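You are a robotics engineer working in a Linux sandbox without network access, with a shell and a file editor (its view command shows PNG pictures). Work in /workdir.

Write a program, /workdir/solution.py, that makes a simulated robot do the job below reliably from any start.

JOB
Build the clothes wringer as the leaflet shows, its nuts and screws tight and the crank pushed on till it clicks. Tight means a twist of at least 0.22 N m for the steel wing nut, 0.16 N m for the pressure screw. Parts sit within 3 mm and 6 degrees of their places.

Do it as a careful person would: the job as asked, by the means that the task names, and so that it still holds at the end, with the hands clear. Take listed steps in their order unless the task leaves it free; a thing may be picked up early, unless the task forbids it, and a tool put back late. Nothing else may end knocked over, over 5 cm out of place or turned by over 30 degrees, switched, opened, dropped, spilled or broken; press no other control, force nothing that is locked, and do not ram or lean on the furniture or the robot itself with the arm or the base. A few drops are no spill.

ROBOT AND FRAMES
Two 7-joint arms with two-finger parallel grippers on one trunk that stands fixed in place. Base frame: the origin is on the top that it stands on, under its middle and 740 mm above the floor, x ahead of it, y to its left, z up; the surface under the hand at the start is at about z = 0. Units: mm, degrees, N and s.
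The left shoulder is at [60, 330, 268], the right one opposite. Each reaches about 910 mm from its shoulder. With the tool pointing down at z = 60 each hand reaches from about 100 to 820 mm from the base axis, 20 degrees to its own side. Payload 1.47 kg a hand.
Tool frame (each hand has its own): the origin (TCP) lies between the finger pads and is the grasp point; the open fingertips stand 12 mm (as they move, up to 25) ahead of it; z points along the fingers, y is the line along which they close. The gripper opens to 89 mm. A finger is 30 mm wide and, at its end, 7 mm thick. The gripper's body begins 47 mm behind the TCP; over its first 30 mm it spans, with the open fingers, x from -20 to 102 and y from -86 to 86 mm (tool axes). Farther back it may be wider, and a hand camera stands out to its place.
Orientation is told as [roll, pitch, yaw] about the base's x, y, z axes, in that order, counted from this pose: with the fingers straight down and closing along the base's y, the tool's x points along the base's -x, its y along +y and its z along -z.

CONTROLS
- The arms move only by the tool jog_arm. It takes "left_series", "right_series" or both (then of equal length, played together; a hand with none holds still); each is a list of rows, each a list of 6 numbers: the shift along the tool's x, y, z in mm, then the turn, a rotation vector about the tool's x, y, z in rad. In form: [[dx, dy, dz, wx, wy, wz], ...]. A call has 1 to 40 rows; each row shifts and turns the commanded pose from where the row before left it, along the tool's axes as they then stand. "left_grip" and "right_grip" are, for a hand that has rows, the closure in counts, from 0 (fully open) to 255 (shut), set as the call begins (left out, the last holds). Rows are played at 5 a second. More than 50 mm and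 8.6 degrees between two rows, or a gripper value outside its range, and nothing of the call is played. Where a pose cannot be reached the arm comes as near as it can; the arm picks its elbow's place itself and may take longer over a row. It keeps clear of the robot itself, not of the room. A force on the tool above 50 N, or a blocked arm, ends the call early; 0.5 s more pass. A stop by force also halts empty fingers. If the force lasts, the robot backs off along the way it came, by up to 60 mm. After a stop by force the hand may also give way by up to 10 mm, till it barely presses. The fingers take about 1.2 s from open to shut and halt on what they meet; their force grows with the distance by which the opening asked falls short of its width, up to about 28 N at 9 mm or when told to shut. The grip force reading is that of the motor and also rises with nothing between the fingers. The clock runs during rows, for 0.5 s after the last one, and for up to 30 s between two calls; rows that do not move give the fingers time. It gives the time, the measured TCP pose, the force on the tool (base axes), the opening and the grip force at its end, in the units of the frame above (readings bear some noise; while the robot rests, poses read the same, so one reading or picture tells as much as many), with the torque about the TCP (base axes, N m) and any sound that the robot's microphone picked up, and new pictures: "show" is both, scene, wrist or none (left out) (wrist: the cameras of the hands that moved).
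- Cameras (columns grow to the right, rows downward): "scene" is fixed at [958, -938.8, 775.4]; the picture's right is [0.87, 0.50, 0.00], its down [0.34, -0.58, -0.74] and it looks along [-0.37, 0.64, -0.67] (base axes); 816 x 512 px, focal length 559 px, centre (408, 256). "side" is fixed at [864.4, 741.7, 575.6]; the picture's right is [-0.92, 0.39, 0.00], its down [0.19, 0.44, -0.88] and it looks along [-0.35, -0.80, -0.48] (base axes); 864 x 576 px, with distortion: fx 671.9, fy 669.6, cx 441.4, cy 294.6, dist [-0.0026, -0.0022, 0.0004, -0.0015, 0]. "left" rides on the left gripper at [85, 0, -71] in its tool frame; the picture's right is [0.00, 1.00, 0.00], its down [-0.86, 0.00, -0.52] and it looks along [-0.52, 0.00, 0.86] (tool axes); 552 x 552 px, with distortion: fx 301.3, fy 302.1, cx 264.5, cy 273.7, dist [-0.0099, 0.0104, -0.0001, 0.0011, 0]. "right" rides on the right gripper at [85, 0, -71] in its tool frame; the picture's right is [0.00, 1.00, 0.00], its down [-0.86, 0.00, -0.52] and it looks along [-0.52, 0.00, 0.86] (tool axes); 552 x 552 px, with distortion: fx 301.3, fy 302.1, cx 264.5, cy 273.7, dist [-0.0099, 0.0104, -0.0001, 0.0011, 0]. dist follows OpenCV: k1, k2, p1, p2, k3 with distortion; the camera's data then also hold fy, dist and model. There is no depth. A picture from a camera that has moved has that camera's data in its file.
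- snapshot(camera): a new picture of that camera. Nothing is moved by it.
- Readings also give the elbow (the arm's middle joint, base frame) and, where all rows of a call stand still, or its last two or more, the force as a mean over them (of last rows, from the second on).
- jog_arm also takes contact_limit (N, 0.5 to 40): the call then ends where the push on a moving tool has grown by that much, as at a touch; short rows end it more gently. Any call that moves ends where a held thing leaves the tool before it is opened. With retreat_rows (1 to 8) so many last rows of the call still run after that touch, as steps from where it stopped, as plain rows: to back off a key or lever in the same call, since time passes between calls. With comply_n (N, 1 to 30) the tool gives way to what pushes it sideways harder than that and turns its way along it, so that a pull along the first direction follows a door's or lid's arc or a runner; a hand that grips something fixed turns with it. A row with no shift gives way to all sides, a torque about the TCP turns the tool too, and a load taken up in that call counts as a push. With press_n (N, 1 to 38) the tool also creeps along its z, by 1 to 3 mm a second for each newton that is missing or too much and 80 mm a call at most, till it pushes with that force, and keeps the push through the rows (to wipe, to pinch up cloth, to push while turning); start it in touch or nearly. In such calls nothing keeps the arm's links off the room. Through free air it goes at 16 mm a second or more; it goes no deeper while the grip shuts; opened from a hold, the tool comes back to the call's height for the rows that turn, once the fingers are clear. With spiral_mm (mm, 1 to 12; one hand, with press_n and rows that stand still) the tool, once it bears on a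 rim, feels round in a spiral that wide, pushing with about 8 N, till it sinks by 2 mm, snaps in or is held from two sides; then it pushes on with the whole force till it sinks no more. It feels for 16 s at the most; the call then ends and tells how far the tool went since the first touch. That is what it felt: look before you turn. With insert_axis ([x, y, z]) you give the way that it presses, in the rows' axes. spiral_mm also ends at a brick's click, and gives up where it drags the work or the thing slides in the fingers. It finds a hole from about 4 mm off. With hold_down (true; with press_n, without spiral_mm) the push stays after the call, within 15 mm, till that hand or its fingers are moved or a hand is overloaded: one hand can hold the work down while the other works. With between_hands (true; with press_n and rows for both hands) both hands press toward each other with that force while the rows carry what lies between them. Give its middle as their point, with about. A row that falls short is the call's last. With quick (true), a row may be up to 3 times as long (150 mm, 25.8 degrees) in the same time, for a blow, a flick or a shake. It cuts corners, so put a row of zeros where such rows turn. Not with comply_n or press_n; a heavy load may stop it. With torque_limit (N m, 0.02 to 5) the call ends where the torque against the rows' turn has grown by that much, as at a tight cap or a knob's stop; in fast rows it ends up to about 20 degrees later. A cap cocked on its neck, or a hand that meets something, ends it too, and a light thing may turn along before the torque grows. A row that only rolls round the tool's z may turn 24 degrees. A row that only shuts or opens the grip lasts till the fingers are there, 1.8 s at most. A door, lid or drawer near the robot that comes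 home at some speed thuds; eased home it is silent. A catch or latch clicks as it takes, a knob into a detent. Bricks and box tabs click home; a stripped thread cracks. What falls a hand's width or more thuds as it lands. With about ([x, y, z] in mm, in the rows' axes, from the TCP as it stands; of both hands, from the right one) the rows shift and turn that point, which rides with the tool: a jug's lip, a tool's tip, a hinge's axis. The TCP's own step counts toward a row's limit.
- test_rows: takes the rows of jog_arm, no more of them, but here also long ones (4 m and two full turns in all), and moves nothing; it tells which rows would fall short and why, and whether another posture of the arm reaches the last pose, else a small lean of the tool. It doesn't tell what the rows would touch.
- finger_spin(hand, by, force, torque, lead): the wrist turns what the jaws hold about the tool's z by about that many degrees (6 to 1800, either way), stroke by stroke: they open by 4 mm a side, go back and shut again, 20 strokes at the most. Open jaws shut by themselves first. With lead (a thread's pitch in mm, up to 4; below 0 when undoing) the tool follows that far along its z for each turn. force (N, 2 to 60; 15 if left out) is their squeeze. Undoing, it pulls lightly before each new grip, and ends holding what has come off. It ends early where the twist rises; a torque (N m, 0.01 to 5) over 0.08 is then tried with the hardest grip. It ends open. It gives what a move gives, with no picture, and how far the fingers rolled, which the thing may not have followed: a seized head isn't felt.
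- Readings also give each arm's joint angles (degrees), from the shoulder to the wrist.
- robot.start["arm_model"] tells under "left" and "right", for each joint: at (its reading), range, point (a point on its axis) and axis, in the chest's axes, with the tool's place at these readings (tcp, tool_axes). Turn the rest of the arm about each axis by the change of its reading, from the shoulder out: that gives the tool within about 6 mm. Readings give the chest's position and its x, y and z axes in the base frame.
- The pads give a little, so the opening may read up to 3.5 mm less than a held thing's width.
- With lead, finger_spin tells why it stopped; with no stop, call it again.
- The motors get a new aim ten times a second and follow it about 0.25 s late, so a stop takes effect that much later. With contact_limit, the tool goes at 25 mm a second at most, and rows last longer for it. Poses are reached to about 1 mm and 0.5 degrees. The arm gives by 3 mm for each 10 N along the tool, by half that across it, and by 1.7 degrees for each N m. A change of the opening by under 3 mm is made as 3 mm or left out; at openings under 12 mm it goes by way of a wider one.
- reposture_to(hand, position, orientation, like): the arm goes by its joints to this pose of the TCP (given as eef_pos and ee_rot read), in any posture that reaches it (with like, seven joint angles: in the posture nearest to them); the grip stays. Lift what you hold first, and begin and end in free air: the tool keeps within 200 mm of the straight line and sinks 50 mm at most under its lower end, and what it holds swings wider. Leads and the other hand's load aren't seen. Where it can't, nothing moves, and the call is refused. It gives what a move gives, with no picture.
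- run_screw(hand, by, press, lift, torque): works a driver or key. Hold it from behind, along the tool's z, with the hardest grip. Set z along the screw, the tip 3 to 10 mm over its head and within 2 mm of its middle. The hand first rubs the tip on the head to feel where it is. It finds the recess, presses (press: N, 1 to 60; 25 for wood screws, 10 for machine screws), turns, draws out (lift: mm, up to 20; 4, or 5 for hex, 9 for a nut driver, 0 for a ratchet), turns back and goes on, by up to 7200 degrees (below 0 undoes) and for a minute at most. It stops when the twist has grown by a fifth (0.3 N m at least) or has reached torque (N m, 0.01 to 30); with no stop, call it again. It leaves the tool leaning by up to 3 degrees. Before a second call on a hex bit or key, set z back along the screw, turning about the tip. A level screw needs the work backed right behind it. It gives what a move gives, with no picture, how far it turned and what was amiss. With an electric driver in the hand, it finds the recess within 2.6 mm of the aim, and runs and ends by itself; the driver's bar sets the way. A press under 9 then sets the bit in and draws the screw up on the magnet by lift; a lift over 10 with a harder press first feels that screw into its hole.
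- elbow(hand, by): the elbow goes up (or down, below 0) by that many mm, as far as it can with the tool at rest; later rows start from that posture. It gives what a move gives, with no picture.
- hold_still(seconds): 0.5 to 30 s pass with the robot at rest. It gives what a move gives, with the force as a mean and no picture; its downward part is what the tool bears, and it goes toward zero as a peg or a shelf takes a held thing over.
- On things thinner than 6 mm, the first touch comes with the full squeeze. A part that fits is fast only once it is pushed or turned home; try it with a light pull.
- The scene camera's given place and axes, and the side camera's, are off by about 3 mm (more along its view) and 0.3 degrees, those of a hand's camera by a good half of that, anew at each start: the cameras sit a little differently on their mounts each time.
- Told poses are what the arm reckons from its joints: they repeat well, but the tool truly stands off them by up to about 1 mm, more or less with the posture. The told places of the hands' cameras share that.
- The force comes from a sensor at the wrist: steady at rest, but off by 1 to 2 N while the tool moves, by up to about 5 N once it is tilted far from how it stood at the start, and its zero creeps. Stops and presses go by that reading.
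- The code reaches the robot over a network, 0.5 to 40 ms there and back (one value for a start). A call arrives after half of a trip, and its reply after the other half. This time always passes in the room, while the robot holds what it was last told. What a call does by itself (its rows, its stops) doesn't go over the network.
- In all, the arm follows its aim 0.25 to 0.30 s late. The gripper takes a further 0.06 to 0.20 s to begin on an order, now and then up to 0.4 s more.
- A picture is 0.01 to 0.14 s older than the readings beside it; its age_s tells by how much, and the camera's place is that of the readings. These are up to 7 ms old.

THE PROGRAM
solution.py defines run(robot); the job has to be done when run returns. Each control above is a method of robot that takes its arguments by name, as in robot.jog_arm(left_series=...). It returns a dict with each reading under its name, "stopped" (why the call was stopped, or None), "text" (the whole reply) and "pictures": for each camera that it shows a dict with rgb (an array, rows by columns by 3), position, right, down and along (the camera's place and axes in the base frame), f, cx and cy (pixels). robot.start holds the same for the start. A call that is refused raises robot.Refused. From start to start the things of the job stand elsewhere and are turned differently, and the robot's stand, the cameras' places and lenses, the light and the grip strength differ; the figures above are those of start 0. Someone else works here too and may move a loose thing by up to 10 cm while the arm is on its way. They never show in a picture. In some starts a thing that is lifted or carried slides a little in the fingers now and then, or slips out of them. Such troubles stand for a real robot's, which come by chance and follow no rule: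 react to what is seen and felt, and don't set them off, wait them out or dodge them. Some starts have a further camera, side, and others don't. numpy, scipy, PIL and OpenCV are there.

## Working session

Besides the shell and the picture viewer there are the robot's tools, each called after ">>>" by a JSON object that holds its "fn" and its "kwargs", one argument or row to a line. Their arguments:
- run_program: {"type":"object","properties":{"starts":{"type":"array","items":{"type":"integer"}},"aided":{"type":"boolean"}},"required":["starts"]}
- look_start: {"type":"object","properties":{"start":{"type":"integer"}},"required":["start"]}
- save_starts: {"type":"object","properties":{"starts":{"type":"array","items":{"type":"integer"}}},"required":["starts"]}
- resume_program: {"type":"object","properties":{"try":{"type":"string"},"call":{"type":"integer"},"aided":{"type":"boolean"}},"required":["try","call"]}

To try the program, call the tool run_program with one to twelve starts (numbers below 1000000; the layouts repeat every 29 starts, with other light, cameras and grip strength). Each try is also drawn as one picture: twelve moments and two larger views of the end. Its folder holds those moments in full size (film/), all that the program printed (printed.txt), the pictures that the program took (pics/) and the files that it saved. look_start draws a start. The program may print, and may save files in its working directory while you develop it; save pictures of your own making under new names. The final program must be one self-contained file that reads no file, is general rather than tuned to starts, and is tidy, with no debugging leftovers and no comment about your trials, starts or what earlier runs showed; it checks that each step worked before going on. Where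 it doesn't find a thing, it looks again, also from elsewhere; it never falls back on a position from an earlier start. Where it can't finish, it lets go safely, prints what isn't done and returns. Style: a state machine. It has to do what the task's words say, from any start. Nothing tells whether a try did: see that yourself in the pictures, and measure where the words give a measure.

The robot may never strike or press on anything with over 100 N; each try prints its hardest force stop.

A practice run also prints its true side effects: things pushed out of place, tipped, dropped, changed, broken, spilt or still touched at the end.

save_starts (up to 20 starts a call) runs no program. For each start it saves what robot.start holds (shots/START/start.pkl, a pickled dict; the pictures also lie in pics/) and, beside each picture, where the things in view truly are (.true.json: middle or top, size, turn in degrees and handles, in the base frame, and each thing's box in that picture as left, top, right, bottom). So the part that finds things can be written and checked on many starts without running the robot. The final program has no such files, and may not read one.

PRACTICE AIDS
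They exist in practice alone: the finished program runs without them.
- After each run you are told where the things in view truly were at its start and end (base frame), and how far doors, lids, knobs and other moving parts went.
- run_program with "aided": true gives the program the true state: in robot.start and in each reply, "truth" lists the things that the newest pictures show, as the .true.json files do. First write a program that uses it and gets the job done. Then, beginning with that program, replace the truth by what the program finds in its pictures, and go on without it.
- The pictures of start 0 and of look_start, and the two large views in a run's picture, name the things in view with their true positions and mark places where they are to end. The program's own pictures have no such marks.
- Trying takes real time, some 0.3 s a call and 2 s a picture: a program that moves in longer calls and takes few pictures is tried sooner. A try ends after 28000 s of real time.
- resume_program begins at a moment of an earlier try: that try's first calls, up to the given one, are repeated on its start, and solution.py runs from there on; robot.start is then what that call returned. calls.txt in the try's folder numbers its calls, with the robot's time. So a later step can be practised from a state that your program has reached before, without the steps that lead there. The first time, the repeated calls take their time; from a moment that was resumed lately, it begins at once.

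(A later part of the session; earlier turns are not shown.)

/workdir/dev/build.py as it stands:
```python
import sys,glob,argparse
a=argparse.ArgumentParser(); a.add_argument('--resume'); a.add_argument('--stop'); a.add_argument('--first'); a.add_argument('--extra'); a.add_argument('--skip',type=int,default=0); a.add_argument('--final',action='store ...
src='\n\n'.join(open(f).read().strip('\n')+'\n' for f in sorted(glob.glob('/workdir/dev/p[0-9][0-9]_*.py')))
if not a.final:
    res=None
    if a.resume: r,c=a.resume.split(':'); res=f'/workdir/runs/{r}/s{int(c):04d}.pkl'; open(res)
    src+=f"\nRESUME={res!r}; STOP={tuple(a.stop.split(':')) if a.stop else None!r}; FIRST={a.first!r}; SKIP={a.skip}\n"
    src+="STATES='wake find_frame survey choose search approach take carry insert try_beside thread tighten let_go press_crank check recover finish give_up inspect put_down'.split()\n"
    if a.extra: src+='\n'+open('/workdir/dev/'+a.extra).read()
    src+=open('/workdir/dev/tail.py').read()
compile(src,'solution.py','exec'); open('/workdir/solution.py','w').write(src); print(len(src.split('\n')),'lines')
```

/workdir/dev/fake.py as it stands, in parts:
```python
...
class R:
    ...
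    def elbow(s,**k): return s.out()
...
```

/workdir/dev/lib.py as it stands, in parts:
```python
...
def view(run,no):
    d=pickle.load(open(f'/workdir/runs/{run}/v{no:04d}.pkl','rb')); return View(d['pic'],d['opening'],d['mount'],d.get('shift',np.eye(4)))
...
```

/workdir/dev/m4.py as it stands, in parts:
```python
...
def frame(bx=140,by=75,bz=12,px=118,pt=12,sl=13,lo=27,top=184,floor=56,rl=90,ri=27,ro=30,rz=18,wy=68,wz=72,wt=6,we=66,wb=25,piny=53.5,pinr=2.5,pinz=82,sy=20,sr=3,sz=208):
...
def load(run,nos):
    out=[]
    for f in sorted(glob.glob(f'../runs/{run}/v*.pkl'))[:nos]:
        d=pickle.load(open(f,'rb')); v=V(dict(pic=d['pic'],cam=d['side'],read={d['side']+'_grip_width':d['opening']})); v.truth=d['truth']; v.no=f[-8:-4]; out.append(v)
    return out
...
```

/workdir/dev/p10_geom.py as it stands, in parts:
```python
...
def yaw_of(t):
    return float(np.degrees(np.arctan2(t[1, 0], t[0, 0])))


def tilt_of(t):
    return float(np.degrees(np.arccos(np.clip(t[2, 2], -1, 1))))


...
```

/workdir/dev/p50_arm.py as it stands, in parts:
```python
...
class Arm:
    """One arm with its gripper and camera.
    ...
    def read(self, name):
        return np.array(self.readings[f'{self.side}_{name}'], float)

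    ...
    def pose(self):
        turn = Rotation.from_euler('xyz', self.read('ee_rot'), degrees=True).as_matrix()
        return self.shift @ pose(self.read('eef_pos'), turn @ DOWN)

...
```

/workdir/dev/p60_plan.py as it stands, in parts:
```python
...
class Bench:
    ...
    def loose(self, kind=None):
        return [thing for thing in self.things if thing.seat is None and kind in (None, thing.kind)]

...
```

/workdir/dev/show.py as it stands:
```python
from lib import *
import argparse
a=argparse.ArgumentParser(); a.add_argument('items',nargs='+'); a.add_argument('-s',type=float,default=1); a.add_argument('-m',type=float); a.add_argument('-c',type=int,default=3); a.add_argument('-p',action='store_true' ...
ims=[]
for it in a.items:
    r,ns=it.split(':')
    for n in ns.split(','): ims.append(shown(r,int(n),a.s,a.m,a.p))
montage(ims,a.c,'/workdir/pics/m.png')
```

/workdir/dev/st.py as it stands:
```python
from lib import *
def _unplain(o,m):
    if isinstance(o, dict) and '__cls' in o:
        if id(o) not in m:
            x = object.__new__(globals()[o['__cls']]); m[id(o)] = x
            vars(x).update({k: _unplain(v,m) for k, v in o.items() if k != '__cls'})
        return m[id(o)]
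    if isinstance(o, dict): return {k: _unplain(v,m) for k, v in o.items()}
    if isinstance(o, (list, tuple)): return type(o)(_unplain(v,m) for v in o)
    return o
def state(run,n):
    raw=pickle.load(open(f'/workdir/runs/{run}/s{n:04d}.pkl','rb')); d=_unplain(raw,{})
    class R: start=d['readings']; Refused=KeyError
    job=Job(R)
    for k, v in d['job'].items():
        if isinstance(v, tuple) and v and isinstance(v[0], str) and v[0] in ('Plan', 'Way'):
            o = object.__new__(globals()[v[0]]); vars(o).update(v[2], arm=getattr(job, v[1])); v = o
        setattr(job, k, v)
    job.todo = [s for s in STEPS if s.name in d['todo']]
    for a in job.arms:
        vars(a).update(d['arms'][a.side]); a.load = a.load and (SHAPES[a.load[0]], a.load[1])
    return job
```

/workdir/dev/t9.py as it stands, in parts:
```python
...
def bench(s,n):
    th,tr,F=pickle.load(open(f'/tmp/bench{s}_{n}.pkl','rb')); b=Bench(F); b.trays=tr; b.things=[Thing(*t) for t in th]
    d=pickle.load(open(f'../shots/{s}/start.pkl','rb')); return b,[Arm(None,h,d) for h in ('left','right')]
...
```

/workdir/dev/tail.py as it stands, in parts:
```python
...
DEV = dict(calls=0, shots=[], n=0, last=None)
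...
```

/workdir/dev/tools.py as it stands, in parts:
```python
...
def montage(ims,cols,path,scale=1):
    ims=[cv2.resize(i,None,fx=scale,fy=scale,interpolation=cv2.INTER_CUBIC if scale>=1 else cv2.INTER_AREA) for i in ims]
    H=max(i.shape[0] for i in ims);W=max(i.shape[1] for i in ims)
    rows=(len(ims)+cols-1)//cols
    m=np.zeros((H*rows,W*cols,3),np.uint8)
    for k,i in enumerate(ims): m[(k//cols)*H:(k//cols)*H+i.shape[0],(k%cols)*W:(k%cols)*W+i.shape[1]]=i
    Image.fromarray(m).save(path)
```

```bash
cd /workdir/runs; for s in 14 22; do echo == $s; grep -vE 'CONTACT' 012_start$s/log.txt | cut -c1-190 | awk '/choose: near/{f=1} f' | sed -E 's/ want \[[^]]*\]//; s/array//g; s/ +/ /g' | awk '/^\[.*(insert|thread|tighten)/{ins=1} /^\[.*(try_beside|carry)/{ins=0} /^\[|TRUTH|Setback|#|fit.*board/{print; next} ins' | grep -v 'choose' | head -56; done
```

```text
== 14
[26 t=61 r=215] approach: near feed board ('left', ([ 0. , 5.47, 17.88]), 0.3, 59.6, 0.0, True, 18)
 fit v29 board d [ 0.91 2.72 -0.49 -1.15 1.36 -0.56] like 0.52
 fit v31 board d [ 0.42 3.1 -0.08 2.83 1.17 -0.52] like 0.37
Setback: the board is no longer where it was
[31 t=72 r=249] recover: near feed board 
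[34 t=76 r=263] search: near feed board 
[36 t=78 r=271] approach: near feed board ('left', ([20. , 5.47, 17.88]), np.float64(0.0), 59.6, 0.0, True, 18)
 fit v38 board d [-4.46 2.44 3.88 -6.3 0.29 -0.07] like 0.87
 fit v40 board d [ -3.46 1.86 2.61 -10.59 0.08 0. ] like 0.42
 TRUTH board in frame [449. -17.4 19.9] yaw -8.0 tilt 21 minus mine [-3.2 1.7 -3.9] frame err [0.1 0.3] 91.8
[40 t=82 r=289] take: near feed board 
Setback: the fingers shut to 19.8 mm on the board
[42 t=87 r=306] recover: near feed board 
[46 t=94 r=331] search: near feed board 
[48 t=96 r=345] search: near feed board 
[51 t=106 r=379] search: near feed board 
[53 t=113 r=403] search: near feed board 
[56 t=122 r=433] search: near feed board 
[59 t=132 r=465] search: near feed board 
[62 t=143 r=498] search: near feed board 
[65 t=155 r=535] search: near feed board 
[67 t=165 r=568] search: near feed board 
[71 t=177 r=607] search: near feed board 
[75 t=190 r=648] search: near feed board 
[75 t=190 r=648] finish: near feed board 
== 22
[26 t=62 r=222] approach: near feed board ('left', ([20. , 5.47, 17.88]), np.float64(0.0), 59.6, 0.0, True, 18)
 fit v29 board d [-2.3 0.45 2.7 0.81 0.16 -0.06] like 1.04
 fit v31 board d [ 0.61 0.14 0.9 0.17 0.66 -0.12] like 0.90
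 TRUTH board in frame [444.3 -68. 22. ] yaw 175.0 tilt 0 minus mine [-0. -0.1 -0.6] frame err [-0.8 -0.4] 83.4
[31 t=72 r=258] take: near feed board 
[34 t=77 r=278] carry: near feed board (45.6, ([ 0.3 , 0.3 , -1.3 , -0.04, 0.06, 0.02]))
 fit v36 board d [ 0.61 0.22 -0.87 0.25 -0.26 -0.34] like 0.80
 fit v36 board d [ 1.31 -0.37 -1.87 0.78 -0.61 -0.08] like 0.85
 fit v38 board d [ 0.58 -0.59 -1.03 0.26 -0.36 0.26] like 0.78
 fit v38 board d [ 0.84 -0.58 -1.03 0.43 -0.31 0.26] like 0.78
[41 t=88 r=326] insert: near feed board 
 STOP t91 h 0.0/0.0 off [0.1 0.6 0. ] F [0.1 2.2 0.8] T [ 0.04 -0.04 0. ] 
 t92 h -0.9/-1.2 off [-0.2 0.9 -0. ] F [-0.1 0.4 1.6] T [ 0.05 0. -0.04] 
[43 t=92 r=346] let_go: near feed board 
[45 t=96 r=358] check: near feed board 
 fit v46 board d [ 0.65 -0.15 -0.63 -0.22 -0.19 0.09] like 0.77
 TRUTH board in frame [-0.4 53. 78.5] yaw 83.0 tilt 0 minus mine [-0. -0.4 0.5] frame err [-0.8 -0.4] 83.4
[46 t=96 r=360] approach: far feed board ('right', ([ 0. , 0. , 20.4]), 1.0, 58.0, 0.0, False, 0)
 fit v49 board d [-1.46 0.7 0.65 5.96 -1.87 0.35] like 0.92
 fit v51 board d [-1.17 0.68 0.47 5.96 -1.51 0.35] like 0.89
 TRUTH board in frame [-409.5 -118.8 20.6] yaw 179.0 tilt 0 minus mine [-0.5 -0.6 -0.8] frame err [-0.8 -0.4] 83.4
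[51 t=106 r=393] take: far feed board 
[54 t=112 r=415] carry: far feed board (44.0, ([-0.2 , 0.2 , -1.1 , -0.02, -0.02, 0. ]))
 fit v57 board d [ 0.17 0.15 -0.76 0.02 0.69 0.07] like 0.68
 fit v57 board d [ 0.24 0.16 -0.79 0.38 0.72 0.07] like 0.69
 fit v59 board d [ 0.14 0.08 0.18 0.03 -0.05 0.02] like 0.80
 fit v59 board d [ 0.28 0.08 0.18 0.5 -0.03 0.01] like 0.81
[62 t=124 r=467] insert: far feed board 
 t126 h 18.5/18.0 off [ 0.5 0.4 -0.3] F [ 0. -0. 0.] T [-0.02 -0.05 -0. ] 
 t128 h 5.3/4.5 off [ 0.1 -0.5 -0.3] F [ 0.1 0.2 -0.1] T [-0.05 -0.01 -0. ] 
 STOP t130 h 0.6/0.6 off [-0.3 0.2 0.3] F [-0. 0. 0.8] T [-0. 0.08 -0.02] 
 t131 h 0.5/-0.6 off [-0.5 0.3 0.3] F [ 0.1 -0.2 2.9] T [-0.01 0.23 -0.05] 
[66 t=131 r=496] let_go: far feed board 
[68 t=134 r=506] approach: far feed board ('right', ([ 0. , -5.47, 17.88]), 0.3, 59.6, 0.0, True, 18)
 fit v70 board d [-0.35 -0.15 0.71 1.93 0.27 0.23] like 0.89
 fit v72 board d [-0.44 -0.15 0.33 0.36 0.1 0.23] like 0.76
 TRUTH board in frame [-404.3 -120.2 20.6] yaw 0.0 tilt 0 minus mine [ 0.4 -1.1 -0.3] frame err [-0.8 -0.4] 83.4
[72 t=142 r=532] take: far feed board 
[75 t=147 r=550] carry: far feed board (45.6, ([-0.1 , -0.1 , -0.8 , 0.02, -0.02, 0. ]))
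 fit v77 board d [-0.23 -0.31 -0.49 -0.03 -0.08 0.06] like 0.66
 fit v77 board d [-0.88 -0.27 -0.51 -0.3 -0.23 -0.02] like 0.65
 fit v79 board d [-0.43 -0.04 0.22 0.13 -0.05 0.05] like 0.52
 fit v79 board d [-0.85 0.19 -0.37 1.47 -0.39 -0.1 ] like 0.54
[82 t=158 r=594] insert: far feed board 
 STOP t161 h 1.5/1.6 off [ 0.3 -1. -0.1] F [ 0.1 -1.3 0.1] T [-0. -0.03 0.14] 
 t162 h 0.8/0.3 off [-0.1 -0.9 -0.2] F [-0.1 -0.2 1. ] T [-0.01 0.15 0.01] 
 t163 h 0.9/-0.0 off [-0. -0.7 -0.2] F [-0.8 -1.9 1. ] T [-0.07 0.17 0.03] 
[85 t=163 r=617] let_go: far feed board 
[87 t=166 r=626] check: far feed board 
 fit v88 board d [-0.25 0.33 0.88 0.59 -0.11 -0.11] like 0.65
 TRUTH board in frame [ -0.5 -51.7 78.4] yaw -97.0 tilt 0 minus mine [-1.3 -0.3 0.4] frame err [-0.8 -0.4] 83.4
[88 t=166 r=628] finish: None 
END ('finish', None) calls 91 t 172.2 real 646
```

```bash
cd /workdir/dev; python show.py 012_start14:29,31,35,38,40,47 -s 1.1 -c 3; python - <<'E'
from st import *
for n in (26,36,40):
    j=state('012_start14',n); print(n,[(t.kind,t.pose[:3,3].round(1),round(tilt_of(t.pose)),t.pose[:3,2].round(2),round(yaw_of(t.pose))) for t in j.bench.loose() if t.kind in('board','beam','bar')], j.bench.trays[1][:3,3], yaw_of(j.bench.trays[1]))
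import json
d=json.load(open(sorted(glob.glob('/workdir/shots/14/pics/*scene*.true.json'))[0])); d=d if isinstance(d,list) else d.get('things',d)
for t in d:
    if 'board' in t['name'] or 'beam' in t['name']: print(t)
E
```

```text
26 [('beam', array([468.3, 132. ,  23.8]), 2, array([ 0.03, -0.  ,  1.  ]), 2), ('board', array([ 546.5, -656.2,   22.3]), 3, array([0.  , 0.05, 1.  ]), 164), ('bar', array([524.3,  71.9,  18.9]), 1, array([-0.  ,  0.02,  1.  ]), 0), ('board', array([469.6, 250.7,  20. ]), 5, array([-0.01,  0.09,  1.  ]), 173)] [524.4  103.71   0.  ] 0.0
36 [('beam', array([468.3, 132. ,  23.8]), 2, array([ 0.03, -0.  ,  1.  ]), 2), ('board', array([ 546.5, -656.2,   22.3]), 3, array([0.  , 0.05, 1.  ]), 164), ('bar', array([524.3,  71.9,  18.9]), 1, array([-0.  ,  0.02,  1.  ]), 0), ('board', array([470. , 249.5,  20.7]), 22, array([0.01, 0.37, 0.93]), 172)] [524.4  103.71   0.  ] 0.0
40 [('beam', array([468.3, 132. ,  23.8]), 2, array([ 0.03, -0.  ,  1.  ]), 2), ('board', array([ 546.5, -656.2,   22.3]), 3, array([0.  , 0.05, 1.  ]), 164), ('bar', array([524.3,  71.9,  18.9]), 1, array([-0.  ,  0.02,  1.  ]), 0), ('board', array([473.2, 248.3,  23.9]), 11, array([-0.02,  0.19,  0.98]), 172)] [524.4  103.71   0.  ] 0.0
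{'name': 'feed board', 'centre': [548.0, -655.0, 22.0], 'size': [260.0, 44.0, 12.0], 'yaw': 164.0, 'tilt': 2, 'foot_top_z': [14.0, 30.0], 'box': [190, 160, 313, 206]}
{'name': 'feed board', 'centre': [470.0, 250.0, 20.0], 'size': [260.0, 44.0, 12.0], 'yaw': -8.0, 'tilt': 21, 'foot_top_z': [0.0, 41.0], 'box': [585, 350, 714, 458]}
{'name': 'top beam', 'centre': [468.0, 133.0, 21.0], 'size': [260.0, 54.0, 16.0], 'yaw': -178.0, 'tilt': 4, 'foot_top_z': [4.0, 37.0], 'box': [524, 301, 643, 424]}Traceback (most recent call last):
  File "/workdir/dev/show.py", line 7, in <module>
    for n in ns.split(','): ims.append(shown(r,int(n),a.s,a.m,a.p))
                                       ~~~~~^^^^^^^^^^^^^^^^^^^^^^
  File "/workdir/dev/lib.py", line 19, in shown
    v=view(run,no); im=cv2.resize(v.rgb.clip(0,255).astype(np.uint8),None,fx=scale,fy=scale,interpolation=cv2.INTER_CUBIC); al=[]
  File "/workdir/dev/lib.py", line 16, in view
    d=pickle.load(open(f'/workdir/runs/{run}/v{no:04d}.pkl','rb')); return View(d['pic'],d['opening'],d['mount'],d.get('shift',np.eye(4)))
                  ~~~~^^^^^^^^^^^^^^^^^^^^^^^^^^^^^^^^^^^^^^^^^^^
FileNotFoundError: [Errno 2] No such file or directory: '/workdir/runs/012_start14/v0035.pkl'
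```

View /workdir/pics/m.png

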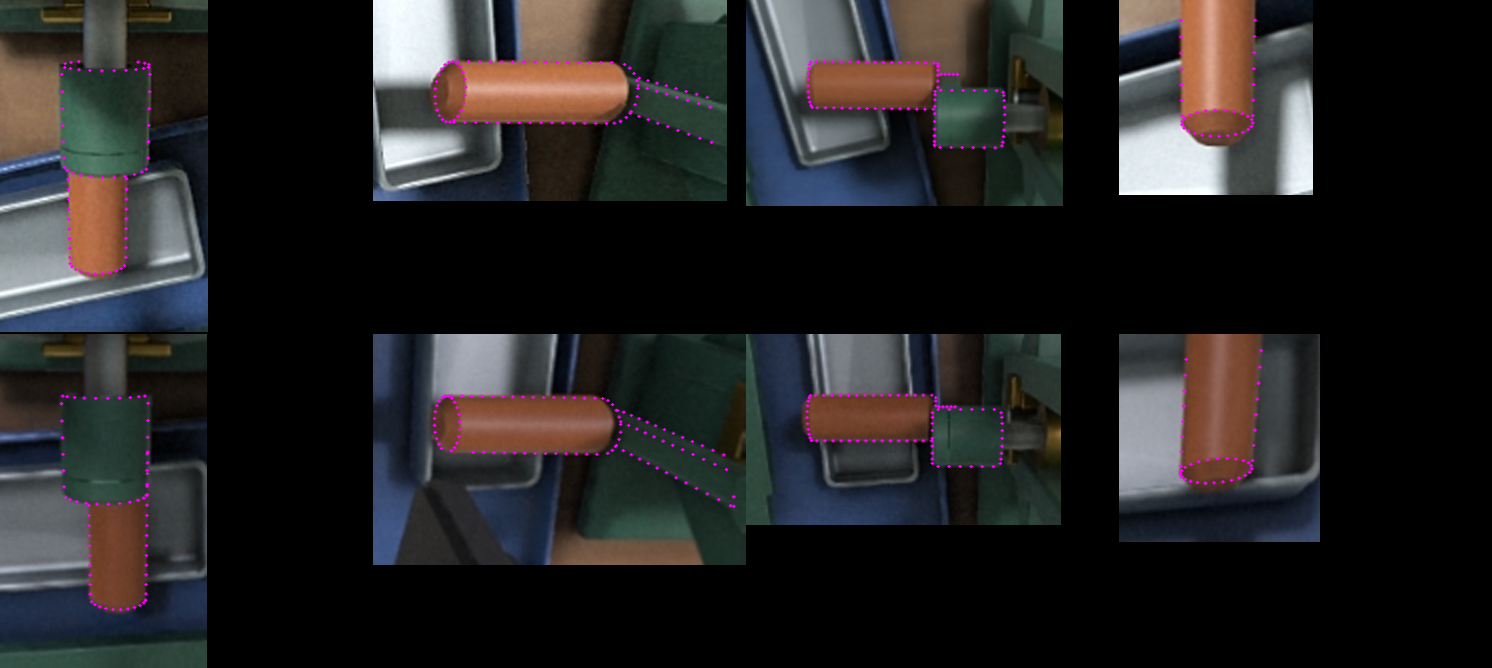

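```bash
cd /workdir/dev; python show.py 012_start14:29,31,36,38,40,48 -s 1.0 -c 3
```

```text
(no output)
```

View /workdir/pics/m.png

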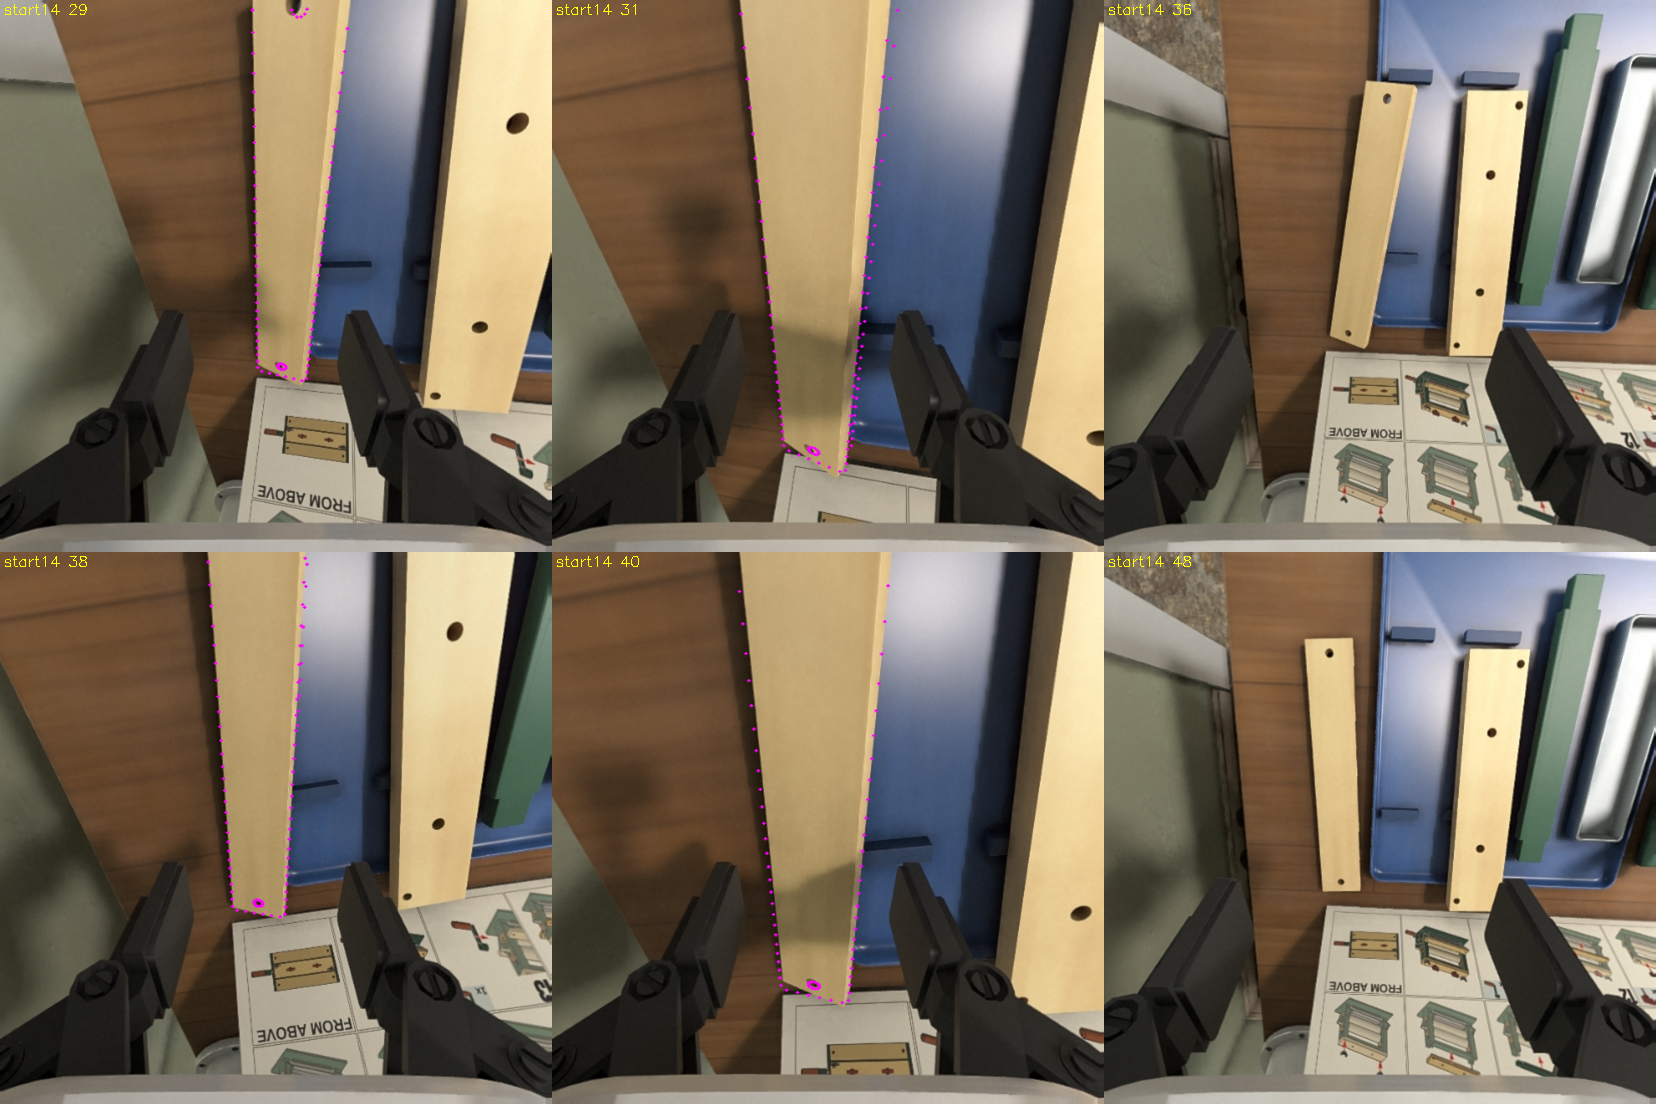

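```bash
cd /workdir/runs; grep -l "left the tool" */log.txt */printed.txt */calls.txt 2>/dev/null; grep -h -B3 -A1 "left the tool" */log.txt | grep -v "fit\|Setback" | cut -c1-170; echo; grep -H "no longer" */log.txt | cut -c1-120; ls; sed -n 50,62p 012_start0/calls.txt | cut -c1-300
```

```text
011_start8/log.txt
012_start0/log.txt
top beam: the part does not go in
[135 t=207 r=861] recover: top beam 
[136 t=208 r=869] carry: top beam (53.9, array([ -1.8 ,  -1.  , -33.1 ,  -0.45,  -0.08,  -0.07]))
   #137 jog_arm stopped in row 1 (left hand): the held thing left the tool; the commanded pose is now the measured one []
top beam: the left arm did not arrive: stopped in row 1 (left hand): the held thing left the tool; the commanded pose is now the measured one
[137 t=209 r=871] recover: top beam 
--
    TRUTH bearing in frame [-348.5  -79.5   14.2] yaw 90.0 tilt 0 minus mine [-1.2 -0.3 -0. ] frame err [-0.5 -0.4] 93.8
[53 t=119 r=419] take: right bearing 
[56 t=124 r=437] carry: right bearing (33.2, array([-0.3 ,  0.4 , -1.2 , -0.05, -0.06,  0.  ]))
   #57 jog_arm stopped in row 4 (right hand): the held thing left the tool; the commanded pose is now the measured one []
[57 t=126 r=443] recover: right bearing 

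012_start14/log.txt:Setback: the board is no longer where it was
012_start7/log.txt:Setback: the spring is no longer where it was
003_start0
004_start0
005_start0
006_start0
007_start0
008_start0
009_start1
009_start10
009_start14
009_start15
009_start16
009_start22
009_start23
009_start26
009_start5
009_start6
009_start7
009_start8
010_start0
011_start0
011_start1
011_start10
011_start14
011_start15
011_start16
011_start22
011_start23
011_start5
011_start6
011_start7
011_start8
012_start0
012_start1
012_start10
012_start14
012_start15
012_start22
012_start23
012_start26
012_start5
012_start6
012_start7
012_start8
50 117.1 s jog_arm
51 117.1 s snapshot
52 119.0 s jog_arm
53 119.0 s snapshot
54 121.3 s jog_arm
55 122.9 s jog_arm
56 124.3 s jog_arm
57 125.8 s jog_arm
58 127.0 s jog_arm
59 128.8 s jog_arm
60 130.6 s jog_arm
61 130.6 s snapshot
62 135.2 s jog_arm
```

```bash
cd /workdir/runs; sed -n 1,20p 012_start26/calls.txt | cut -c1-200; head -12 012_start26/log.txt | cut -c1-200; cd ../dev; python - <<'E'
from st import *
for r in ('012_start26','012_start8','012_start5'):
    print(r,[(c,s[0],e.round(0).tolist()) for c,s,e in pickle.load(open(f'/workdir/runs/{r}/elbow.pkl','rb'))][:11])
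    ss=sorted(int(f[-8:-4]) for f in glob.glob(f'/workdir/runs/{r}/s*.pkl'))
    j=state(r,ss[3]); print(j.bench.frame[:3,3])
    for n in ss[:4]:
        d=pickle.load(open(f'/workdir/runs/{r}/s{n:04d}.pkl','rb'))['readings']; print(n,d['left_eef_pos'],d['left_ee_rot'],d['left_joint angles'] if 'left_joint angles' in d else [k for k in d if 'joint' in k],d['left_elbow'])
E
```

```text
1 1.8 s jog_arm
2 3.6 s jog_arm
3 6.9 s reposture_to
4 11.2 s reposture_to
5 12.1 s jog_arm
6 12.1 s snapshot
7 16.2 s jog_arm
8 20.0 s jog_arm
9 20.0 s snapshot
10 23.8 s jog_arm
11 23.8 s snapshot
12 29.1 s jog_arm
13 29.1 s snapshot
14 34.6 s jog_arm
15 34.6 s snapshot
16 39.9 s jog_arm
17 43.1 s jog_arm
18 43.1 s snapshot
19 46.9 s jog_arm
20 46.9 s snapshot
[0 t=0 r=0] wake: right bearing 
[4 t=11 r=36] find_frame: right bearing 
    fit v6 frame d [ 0.6   1.99 -0.01  0.07  0.04  0.14] like 0.53
    fit v6 frame d [30.6   2.05 -0.05  0.1   0.04  2.44] like 0.53
    fit v6 frame d [-29.1    2.1    0.15   0.09   0.06  -2.06] like 0.53
    fit v6 frame d [10.09  1.8  -0.17 -0.06 -0.   -2.46] like 0.07
[6 t=12 r=42] survey: right bearing 
   #16 jog_arm  ['the left upper arm leant on something, up to 11 N']
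[26 t=64 r=220] choose: right bearing 
[26 t=64 r=222] approach: right bearing ('right', array([  0.  , -15.  ,  25.45]), np.float64(0.6), 47.0, 51.0, True, 0)
   elbow {'hand': 'right', 'by': 18.782002050206984} -> [234.1, -358.9, 506.9]
    fit v29 bearing d [0.55 0.83 0.44 0.1  0.14 0.83] like 0.53
012_start26 [(5, 'r', [67.0, -328.0, 566.0]), (7, 'r', [53.0, -361.0, 564.0]), (8, 'l', [204.0, 169.0, 473.0]), (10, 'l', [172.0, 231.0, 526.0]), (12, 'l', [241.0, 238.0, 486.0]), (14, 'l', [78.0, 309.0, 564.0]), (16, 'l', [105.0, 333.0, 562.0]), (17, 'r', [54.0, -326.0, 566.0]), (19, 'r', [10.0, -356.0, 560.0]), (21, 'r', [84.0, -344.0, 564.0]), (23, 'r', [155.0, -280.0, 546.0])]
[ 470.72 -197.9    -0.05]
0 [389.5, -39.4, 292.3] [0.0, 0.0, 0.0] [38.9, 3.2, 9.6, 102.7, -0.5, 74.2, -131.3] [106.8, 280.9, 557.9]
4 [519.9, 330.0, 399.4] [0.1, 0.1, 180.0] [13.3, -2.0, -13.0, 90.9, -0.3, 90.9, 0.3] [102.2, 332.3, 563.0]
6 [519.9, 330.0, 399.4] [0.1, 0.1, 180.0] [13.3, -2.0, -13.0, 90.9, -0.3, 91.0, 0.3] [102.2, 332.3, 563.0]
26 [520.0, 361.8, 400.3] [-0.1, -0.1, -180.0] [-8.5, -1.6, 4.5, 90.3, 0.0, 91.3, -4.0] [104.2, 331.9, 562.0]
012_start8 [(5, 'r', [67.0, -328.0, 566.0]), (7, 'r', [54.0, -360.0, 564.0]), (8, 'l', [107.0, 296.0, 560.0]), (10, 'l', [54.0, 320.0, 565.0]), (12, 'l', [107.0, 304.0, 561.0]), (14, 'l', [12.0, 329.0, 562.0]), (16, 'l', [149.0, 363.0, 550.0]), (17, 'r', [95.0, -301.0, 562.0]), (19, 'r', [40.0, -323.0, 565.0]), (21, 'r', [98.0, -310.0, 563.0]), (23, 'r', [179.0, -240.0, 526.0])]
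[442.26 -10.85  -0.13]
0 [387.3, 58.6, 283.5] [0.0, 0.0, 0.0] [32.5, -10.3, 6.6, 118.8, 1.2, 71.5, -141.4] [56.0, 325.1, 566.1]
4 [519.8, 330.4, 399.7] [0.2, 0.0, 180.0] [7.0, -1.9, -6.9, 90.8, -0.1, 91.1, 0.0] [103.0, 331.2, 563.0]
6 [519.8, 330.3, 399.7] [0.2, 0.0, 179.9] [7.0, -1.9, -6.9, 90.8, -0.1, 91.1, 0.0] [103.0, 331.2, 563.0]
26 [519.9, 549.1, 399.9] [0.0, 0.3, 179.9] [-11.4, 8.6, -16.0, 78.5, 2.5, 92.9, -27.3] [149.1, 362.9, 550.1]
012_start5 [(5, 'r', [66.0, -326.0, 566.0]), (7, 'r', [53.0, -361.0, 564.0]), (8, 'l', [204.0, 186.0, 485.0]), (10, 'l', [173.0, 244.0, 530.0]), (13, 'l', [214.0, 234.0, 504.0]), (15, 'l', [63.0, 316.0, 565.0]), (17, 'l', [104.0, 333.0, 562.0]), (18, 'r', [31.0, -326.0, 564.0]), (20, 'r', [-11.0, -365.0, 555.0]), (22, 'r', [66.0, -369.0, 563.0]), (24, 'r', [139.0, -294.0, 553.0])]
[ 449.41 -200.12   -0.94]
0 [462.4, -4.9, 298.1] [0.0, 0.0, 0.0] [24.8, 9.1, 16.4, 94.8, -2.6, 76.6, -138.4] [141.1, 276.1, 548.9]
4 [520.0, 330.4, 400.0] [-0.1, 0.1, 180.0] [6.6, -1.9, -6.4, 90.7, -0.3, 91.1, 0.2] [102.8, 330.9, 563.1]
6 [520.1, 330.3, 400.0] [-0.1, 0.1, 180.0] [6.6, -1.9, -6.4, 90.7, -0.3, 91.1, 0.2] [102.8, 330.9, 563.1]
27 [519.7, 359.7, 399.7] [-0.2, -0.1, 179.9] [0.5, -1.7, -4.0, 90.5, -0.3, 91.2, -3.6] [104.0, 333.1, 561.9]
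```

View /workdir/runs/012_start26/film.png

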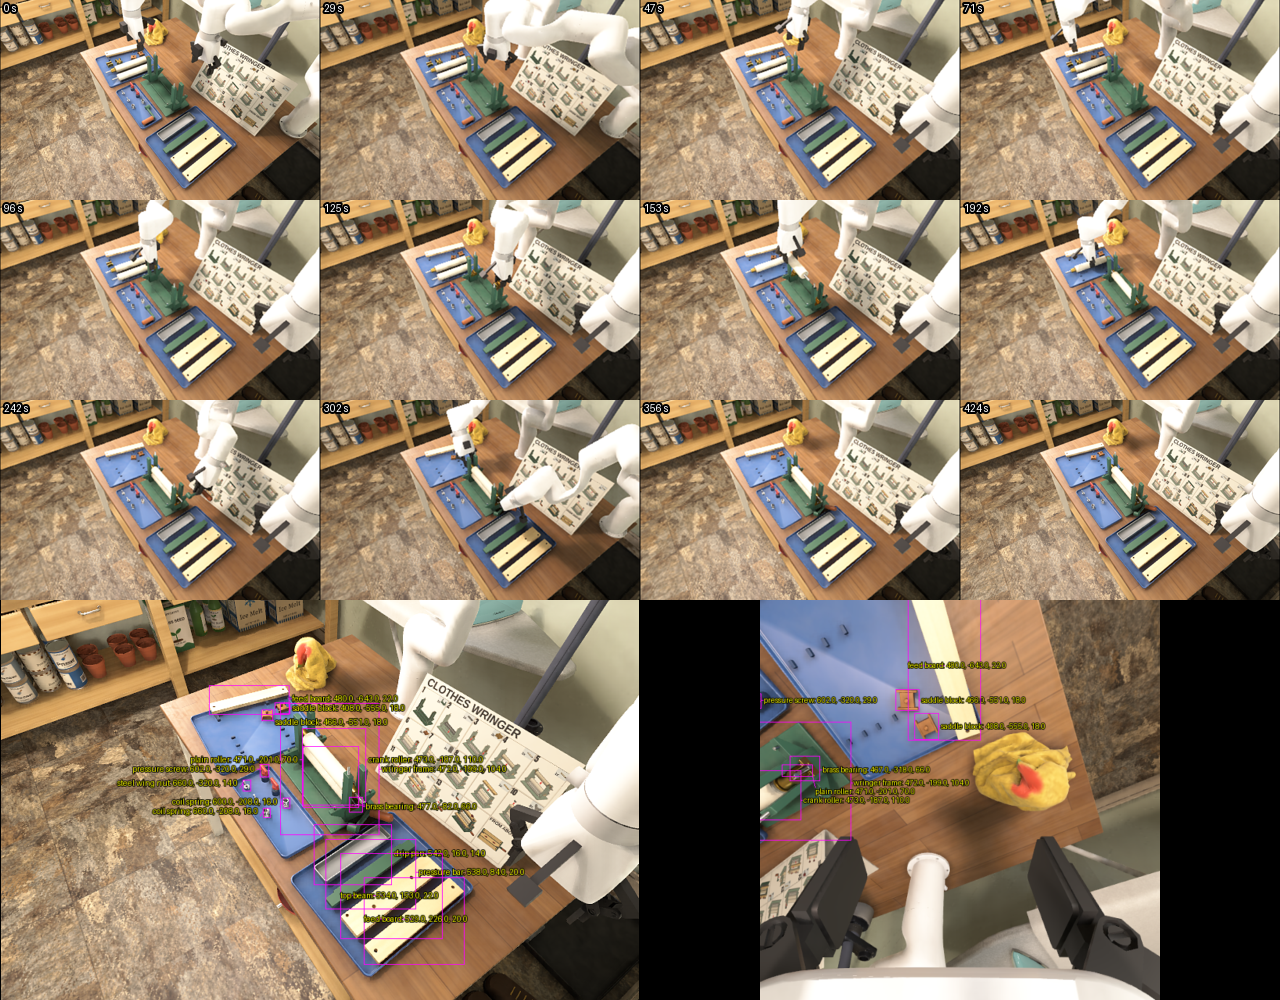

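```bash
cd /workdir; ls shots/26/pics; cd dev; python - <<'E'
from lib import *
ims=[cv2.imread(f)[...,::-1] for f in sorted(glob.glob('/workdir/shots/26/pics/*.png')) if 'scene' in f or 'side' in f]+[cv2.imread('/workdir/runs/012_start26/film/01_29s.png')[...,::-1]]
ims+=[view('012_start26',n).rgb.astype(np.uint8) for n in (13,15)]
montage([np.ascontiguousarray(i) for i in ims],2,'/workdir/pics/m.png')
E
grep -h "leant\|rammed" /workdir/runs/*/log.txt | sort | uniq -c | head
```

```text
000_left.json
000_left.png
000_left.true.json
000_right.json
000_right.png
000_right.true.json
000_scene.json
000_scene.png
000_scene.true.json
000_side.json
000_side.png
000_side.true.json
      1    #101 jog_arm  ['the left forearm leant on something, up to 18 N']
      1    #103 jog_arm  ['the left forearm leant on something, up to 11 N']
      1    #104 jog_arm stopped in row 18 (right hand): CONTACT ['the left forearm leant on something, up to 12 N']
      1    #105 jog_arm  ['the left forearm leant on something, up to 12 N']
      1    #106 jog_arm stopped in row 3 (right hand): CONTACT ['the left forearm leant on something, up to 12 N']
      1    #107 jog_arm stopped in row 3 (right hand): CONTACT ['the left forearm leant on something, up to 15 N']
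      1    #108 jog_arm  ['the left forearm leant on something, up to 12 N']
      1    #109 jog_arm stopped in row 2 (right hand): CONTACT ['the left forearm leant on something, up to 15 N']
      1    #11 jog_arm  ['the left upper arm leant on something, up to 35 N', 'hardest press of base, trunk or arm so far: 35 N']
      1    #110 jog_arm stopped in row 2 (right hand): CONTACT ['the left forearm leant on something, up to 12 N']
```

View /workdir/pics/m.png

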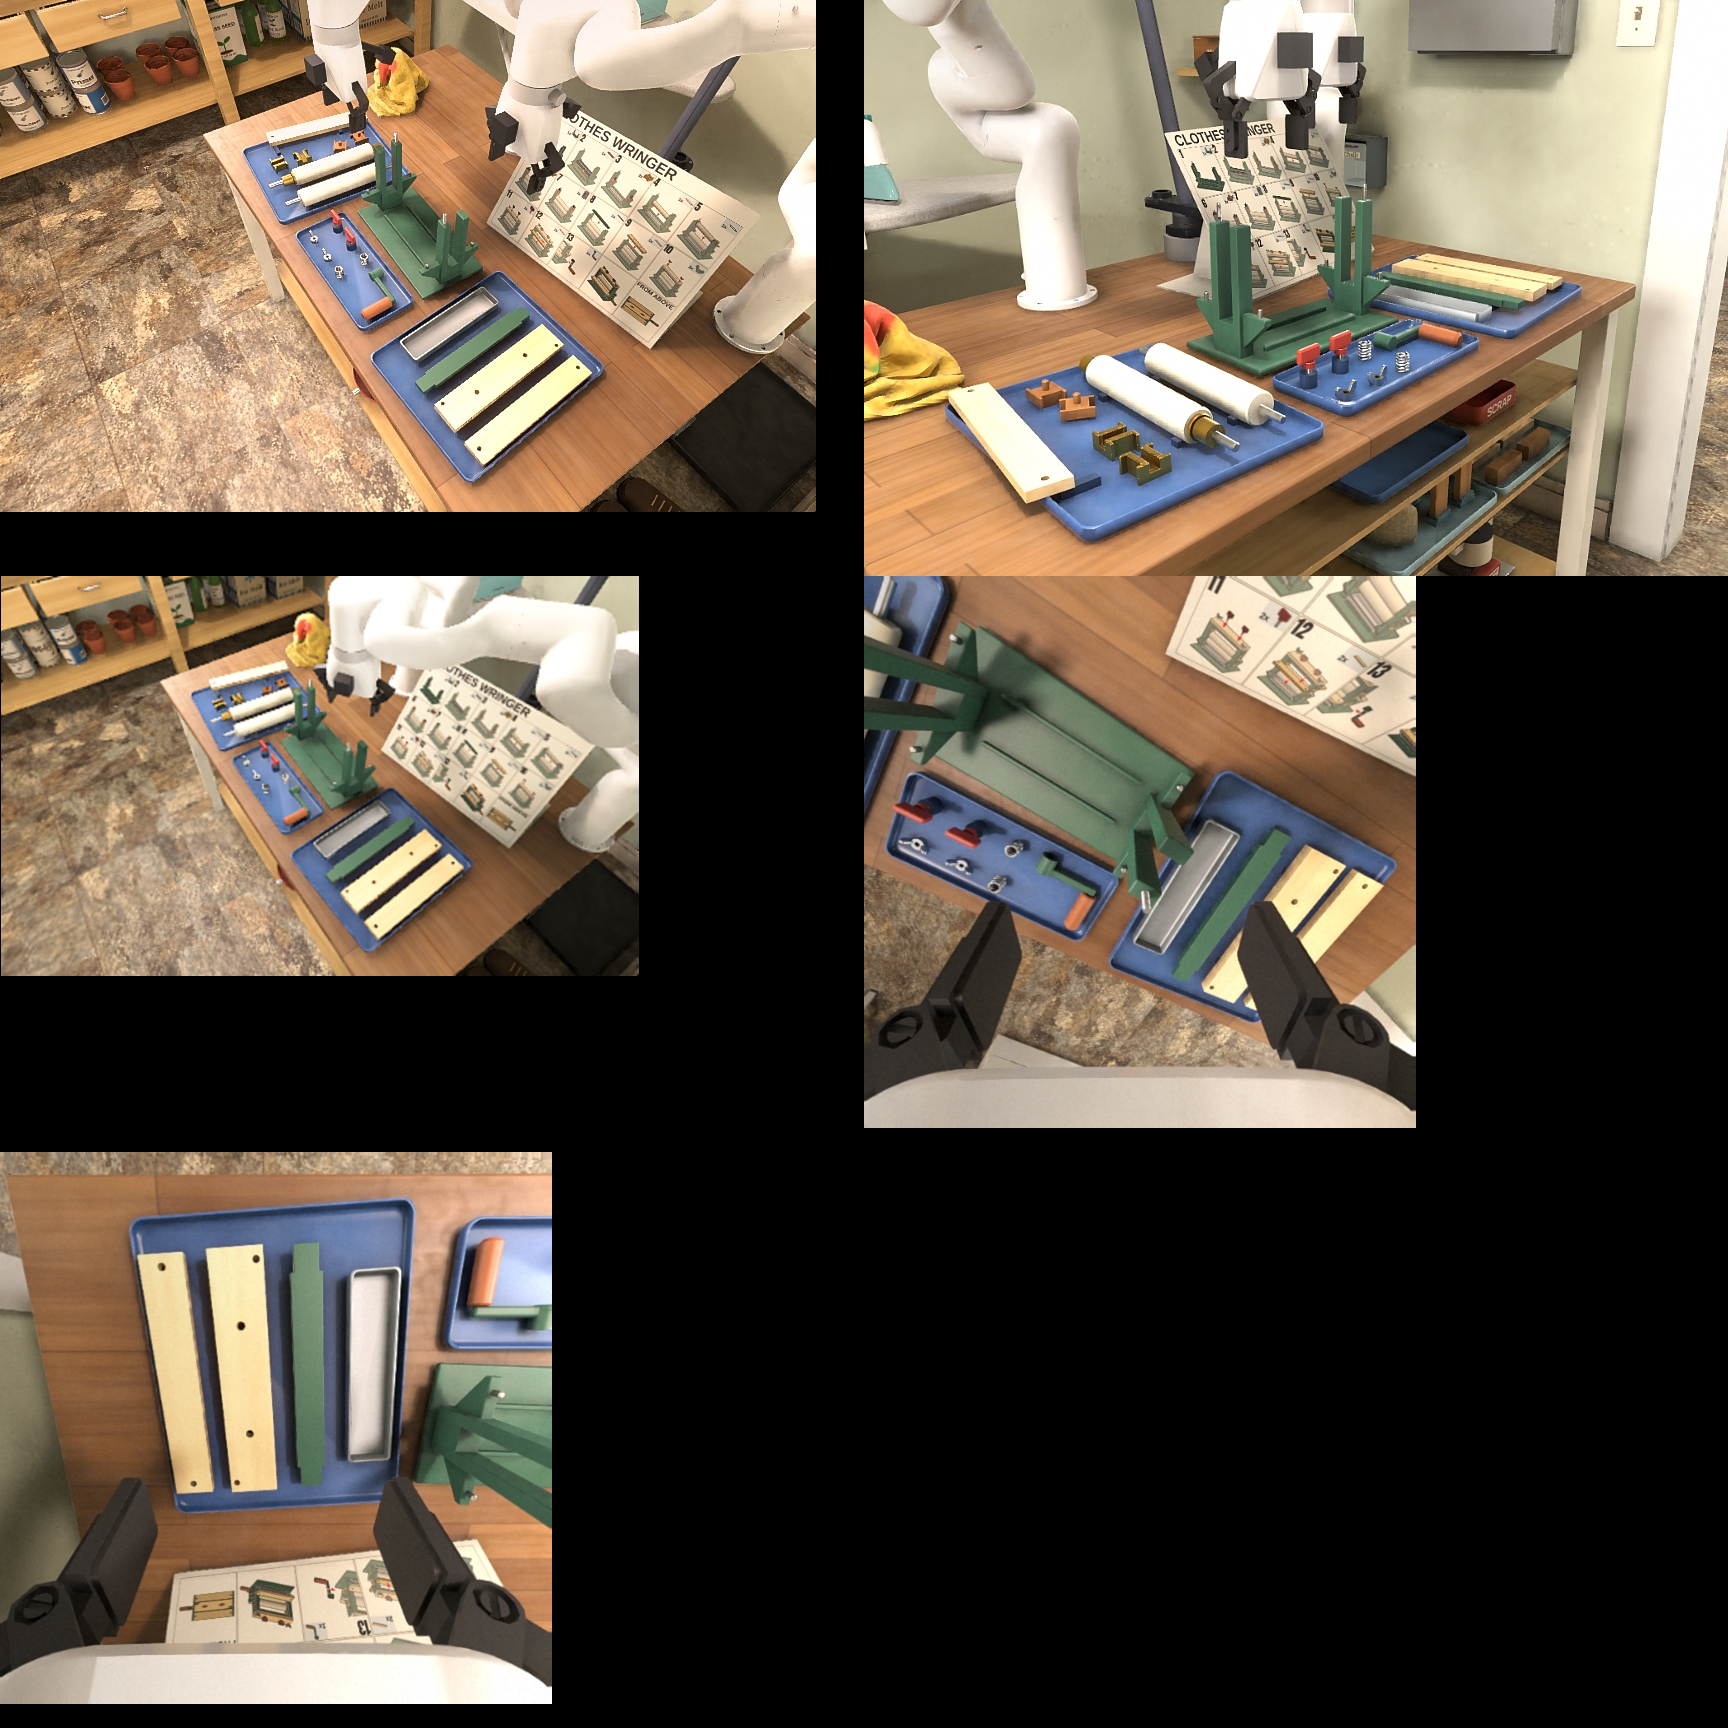

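```bash
cd /workdir/runs; grep -H "leant\|rammed" */log.txt | sed -E 's/stopped in row.*CONTACT//' | awk -F: '{k=$1; if(c[k]++<3) print}' | cut -c1-170; cd ../dev; python - <<'E'
from st import *
import json
# leaflet's top corner, triangulated from the fixed cameras is not at hand: list joint 1 over the saved states instead
for r in sorted(glob.glob('/workdir/runs/012_*')):
    J=[]
    for f in sorted(glob.glob(r+'/s*.pkl')):
        d=pickle.load(open(f,'rb'))['readings']; J.append(d['left_joint angles'][:3]+d['right_joint angles'][:3])
    J=np.array(J); print(r[-11:],J.min(0).round(),J.max(0).round())
E
```

```text
011_start1/log.txt:   #13 jog_arm  ['the left upper arm leant on something, up to 5 N']
011_start10/log.txt:   #15 jog_arm  ['the left forearm leant on something, up to 38 N', 'hardest press of base, trunk or arm so far: 37 N']
011_start10/log.txt:   #16 jog_arm  ['the left forearm leant on something, up to 32 N', 'hardest press of base, trunk or arm so far: 37 N']
011_start10/log.txt:   #17 jog_arm stopped in row 2 (left hand): the arm was blocked (forearm on something outside); the commanded pose is now the measured one ['the left
011_start15/log.txt:   #15 jog_arm  ['the left forearm leant on something, up to 19 N']
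011_start15/log.txt:   #16 jog_arm  ['the left forearm leant on something, up to 18 N']
011_start15/log.txt:   #18 jog_arm  ['the left forearm leant on something, up to 23 N']
011_start16/log.txt:   #11 jog_arm  ['the left upper arm leant on something, up to 35 N', 'hardest press of base, trunk or arm so far: 35 N']
011_start16/log.txt:   #13 jog_arm  ['the left upper arm leant on something, up to 39 N', 'hardest press of base, trunk or arm so far: 38 N']
011_start22/log.txt:   #13 jog_arm  ['the left upper arm leant on something, up to 4 N']
011_start22/log.txt:   #15 jog_arm  ['the left forearm leant on something, up to 27 N']
011_start22/log.txt:   #16 jog_arm  ['the left forearm leant on something, up to 34 N', 'hardest press of base, trunk or arm so far: 34 N']
011_start5/log.txt:   #15 jog_arm  ['the left forearm leant on something, up to 29 N']
011_start5/log.txt:   #16 jog_arm  ['the left forearm leant on something, up to 20 N']
011_start5/log.txt:   #17 jog_arm  ['the left forearm leant on something, up to 45 N', 'hardest press of base, trunk or arm so far: 44 N']
011_start6/log.txt:   #15 jog_arm stopped in row 10 (left hand): the arm was blocked (forearm on something outside); the commanded pose is now the measured one ['the left
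012_start26/log.txt:   #16 jog_arm  ['the left upper arm leant on something, up to 11 N']
/012_start0 [ -5.  -2.  -6. -68. -23. -48.] [24. 27. 32. 52. 42. 33.]
/012_start1 [-19.  -2.  -8. -69. -21. -50.] [32. 25. 24. 52. 41. 44.]
012_start10 [ -4.  -2. -19. -64. -24. -55.] [46.  8.  5. 53. 43. 38.]
012_start14 [ -3. -24. -21. -59. -44. -60.] [54.  7. 14. 42. 23. 22.]
012_start15 [ -6.  -2. -17. -62. -23. -53.] [44.  4.  6. 53. 45. 23.]
012_start22 [-10.  -2. -13. -58. -23. -53.] [33. 31. 39. 29. 40. 22.]
012_start23 [-12.  -2. -15. -67. -23. -49.] [41. 31. 33. 36. 40. 39.]
012_start26 [-13.  -2. -13.  -3. -40. -83.] [ 39.  14.  28. 104.  42.  19.]
/012_start5 [ -5.  -4.  -6. -69. -46. -53.] [ 25.  10.  20.  44.  43. 107.]
/012_start6 [-17.  -4. -14. -57. -47. -54.] [39. 17. 33. 37. 39. 42.]
/012_start7 [-15. -17.  -8. -49. -38. -55.] [40.  1. 19. 49. 44. 30.]
/012_start8 [-12. -31. -49.  14. -41. -74.] [44. 34. 31. 97. 34. -1.]
```

```bash
cd /workdir/dev; cat > x3.py <<'E'
T_MAX = 75
_aplay = Arm.play
def _ap(s, poses, opening=None, rest=0, **o):
    poses = list(poses)
    if s.side == 'left' and DEV['calls'] >= 7 and len(poses) > 4:
        for i in range(0, len(poses), 4):
            out = _aplay(s, poses[i:i + 4], opening, 0, **o); print('      J', s.read('joint angles'), s.read('elbow'), s.pose[:3, 3].round())
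        return out
    return _aplay(s, poses, opening, rest, **o)
Arm.play = _ap
E
python build.py --extra x3.py --stop 'choose:drip pan'
```

```text
1897 lines
```

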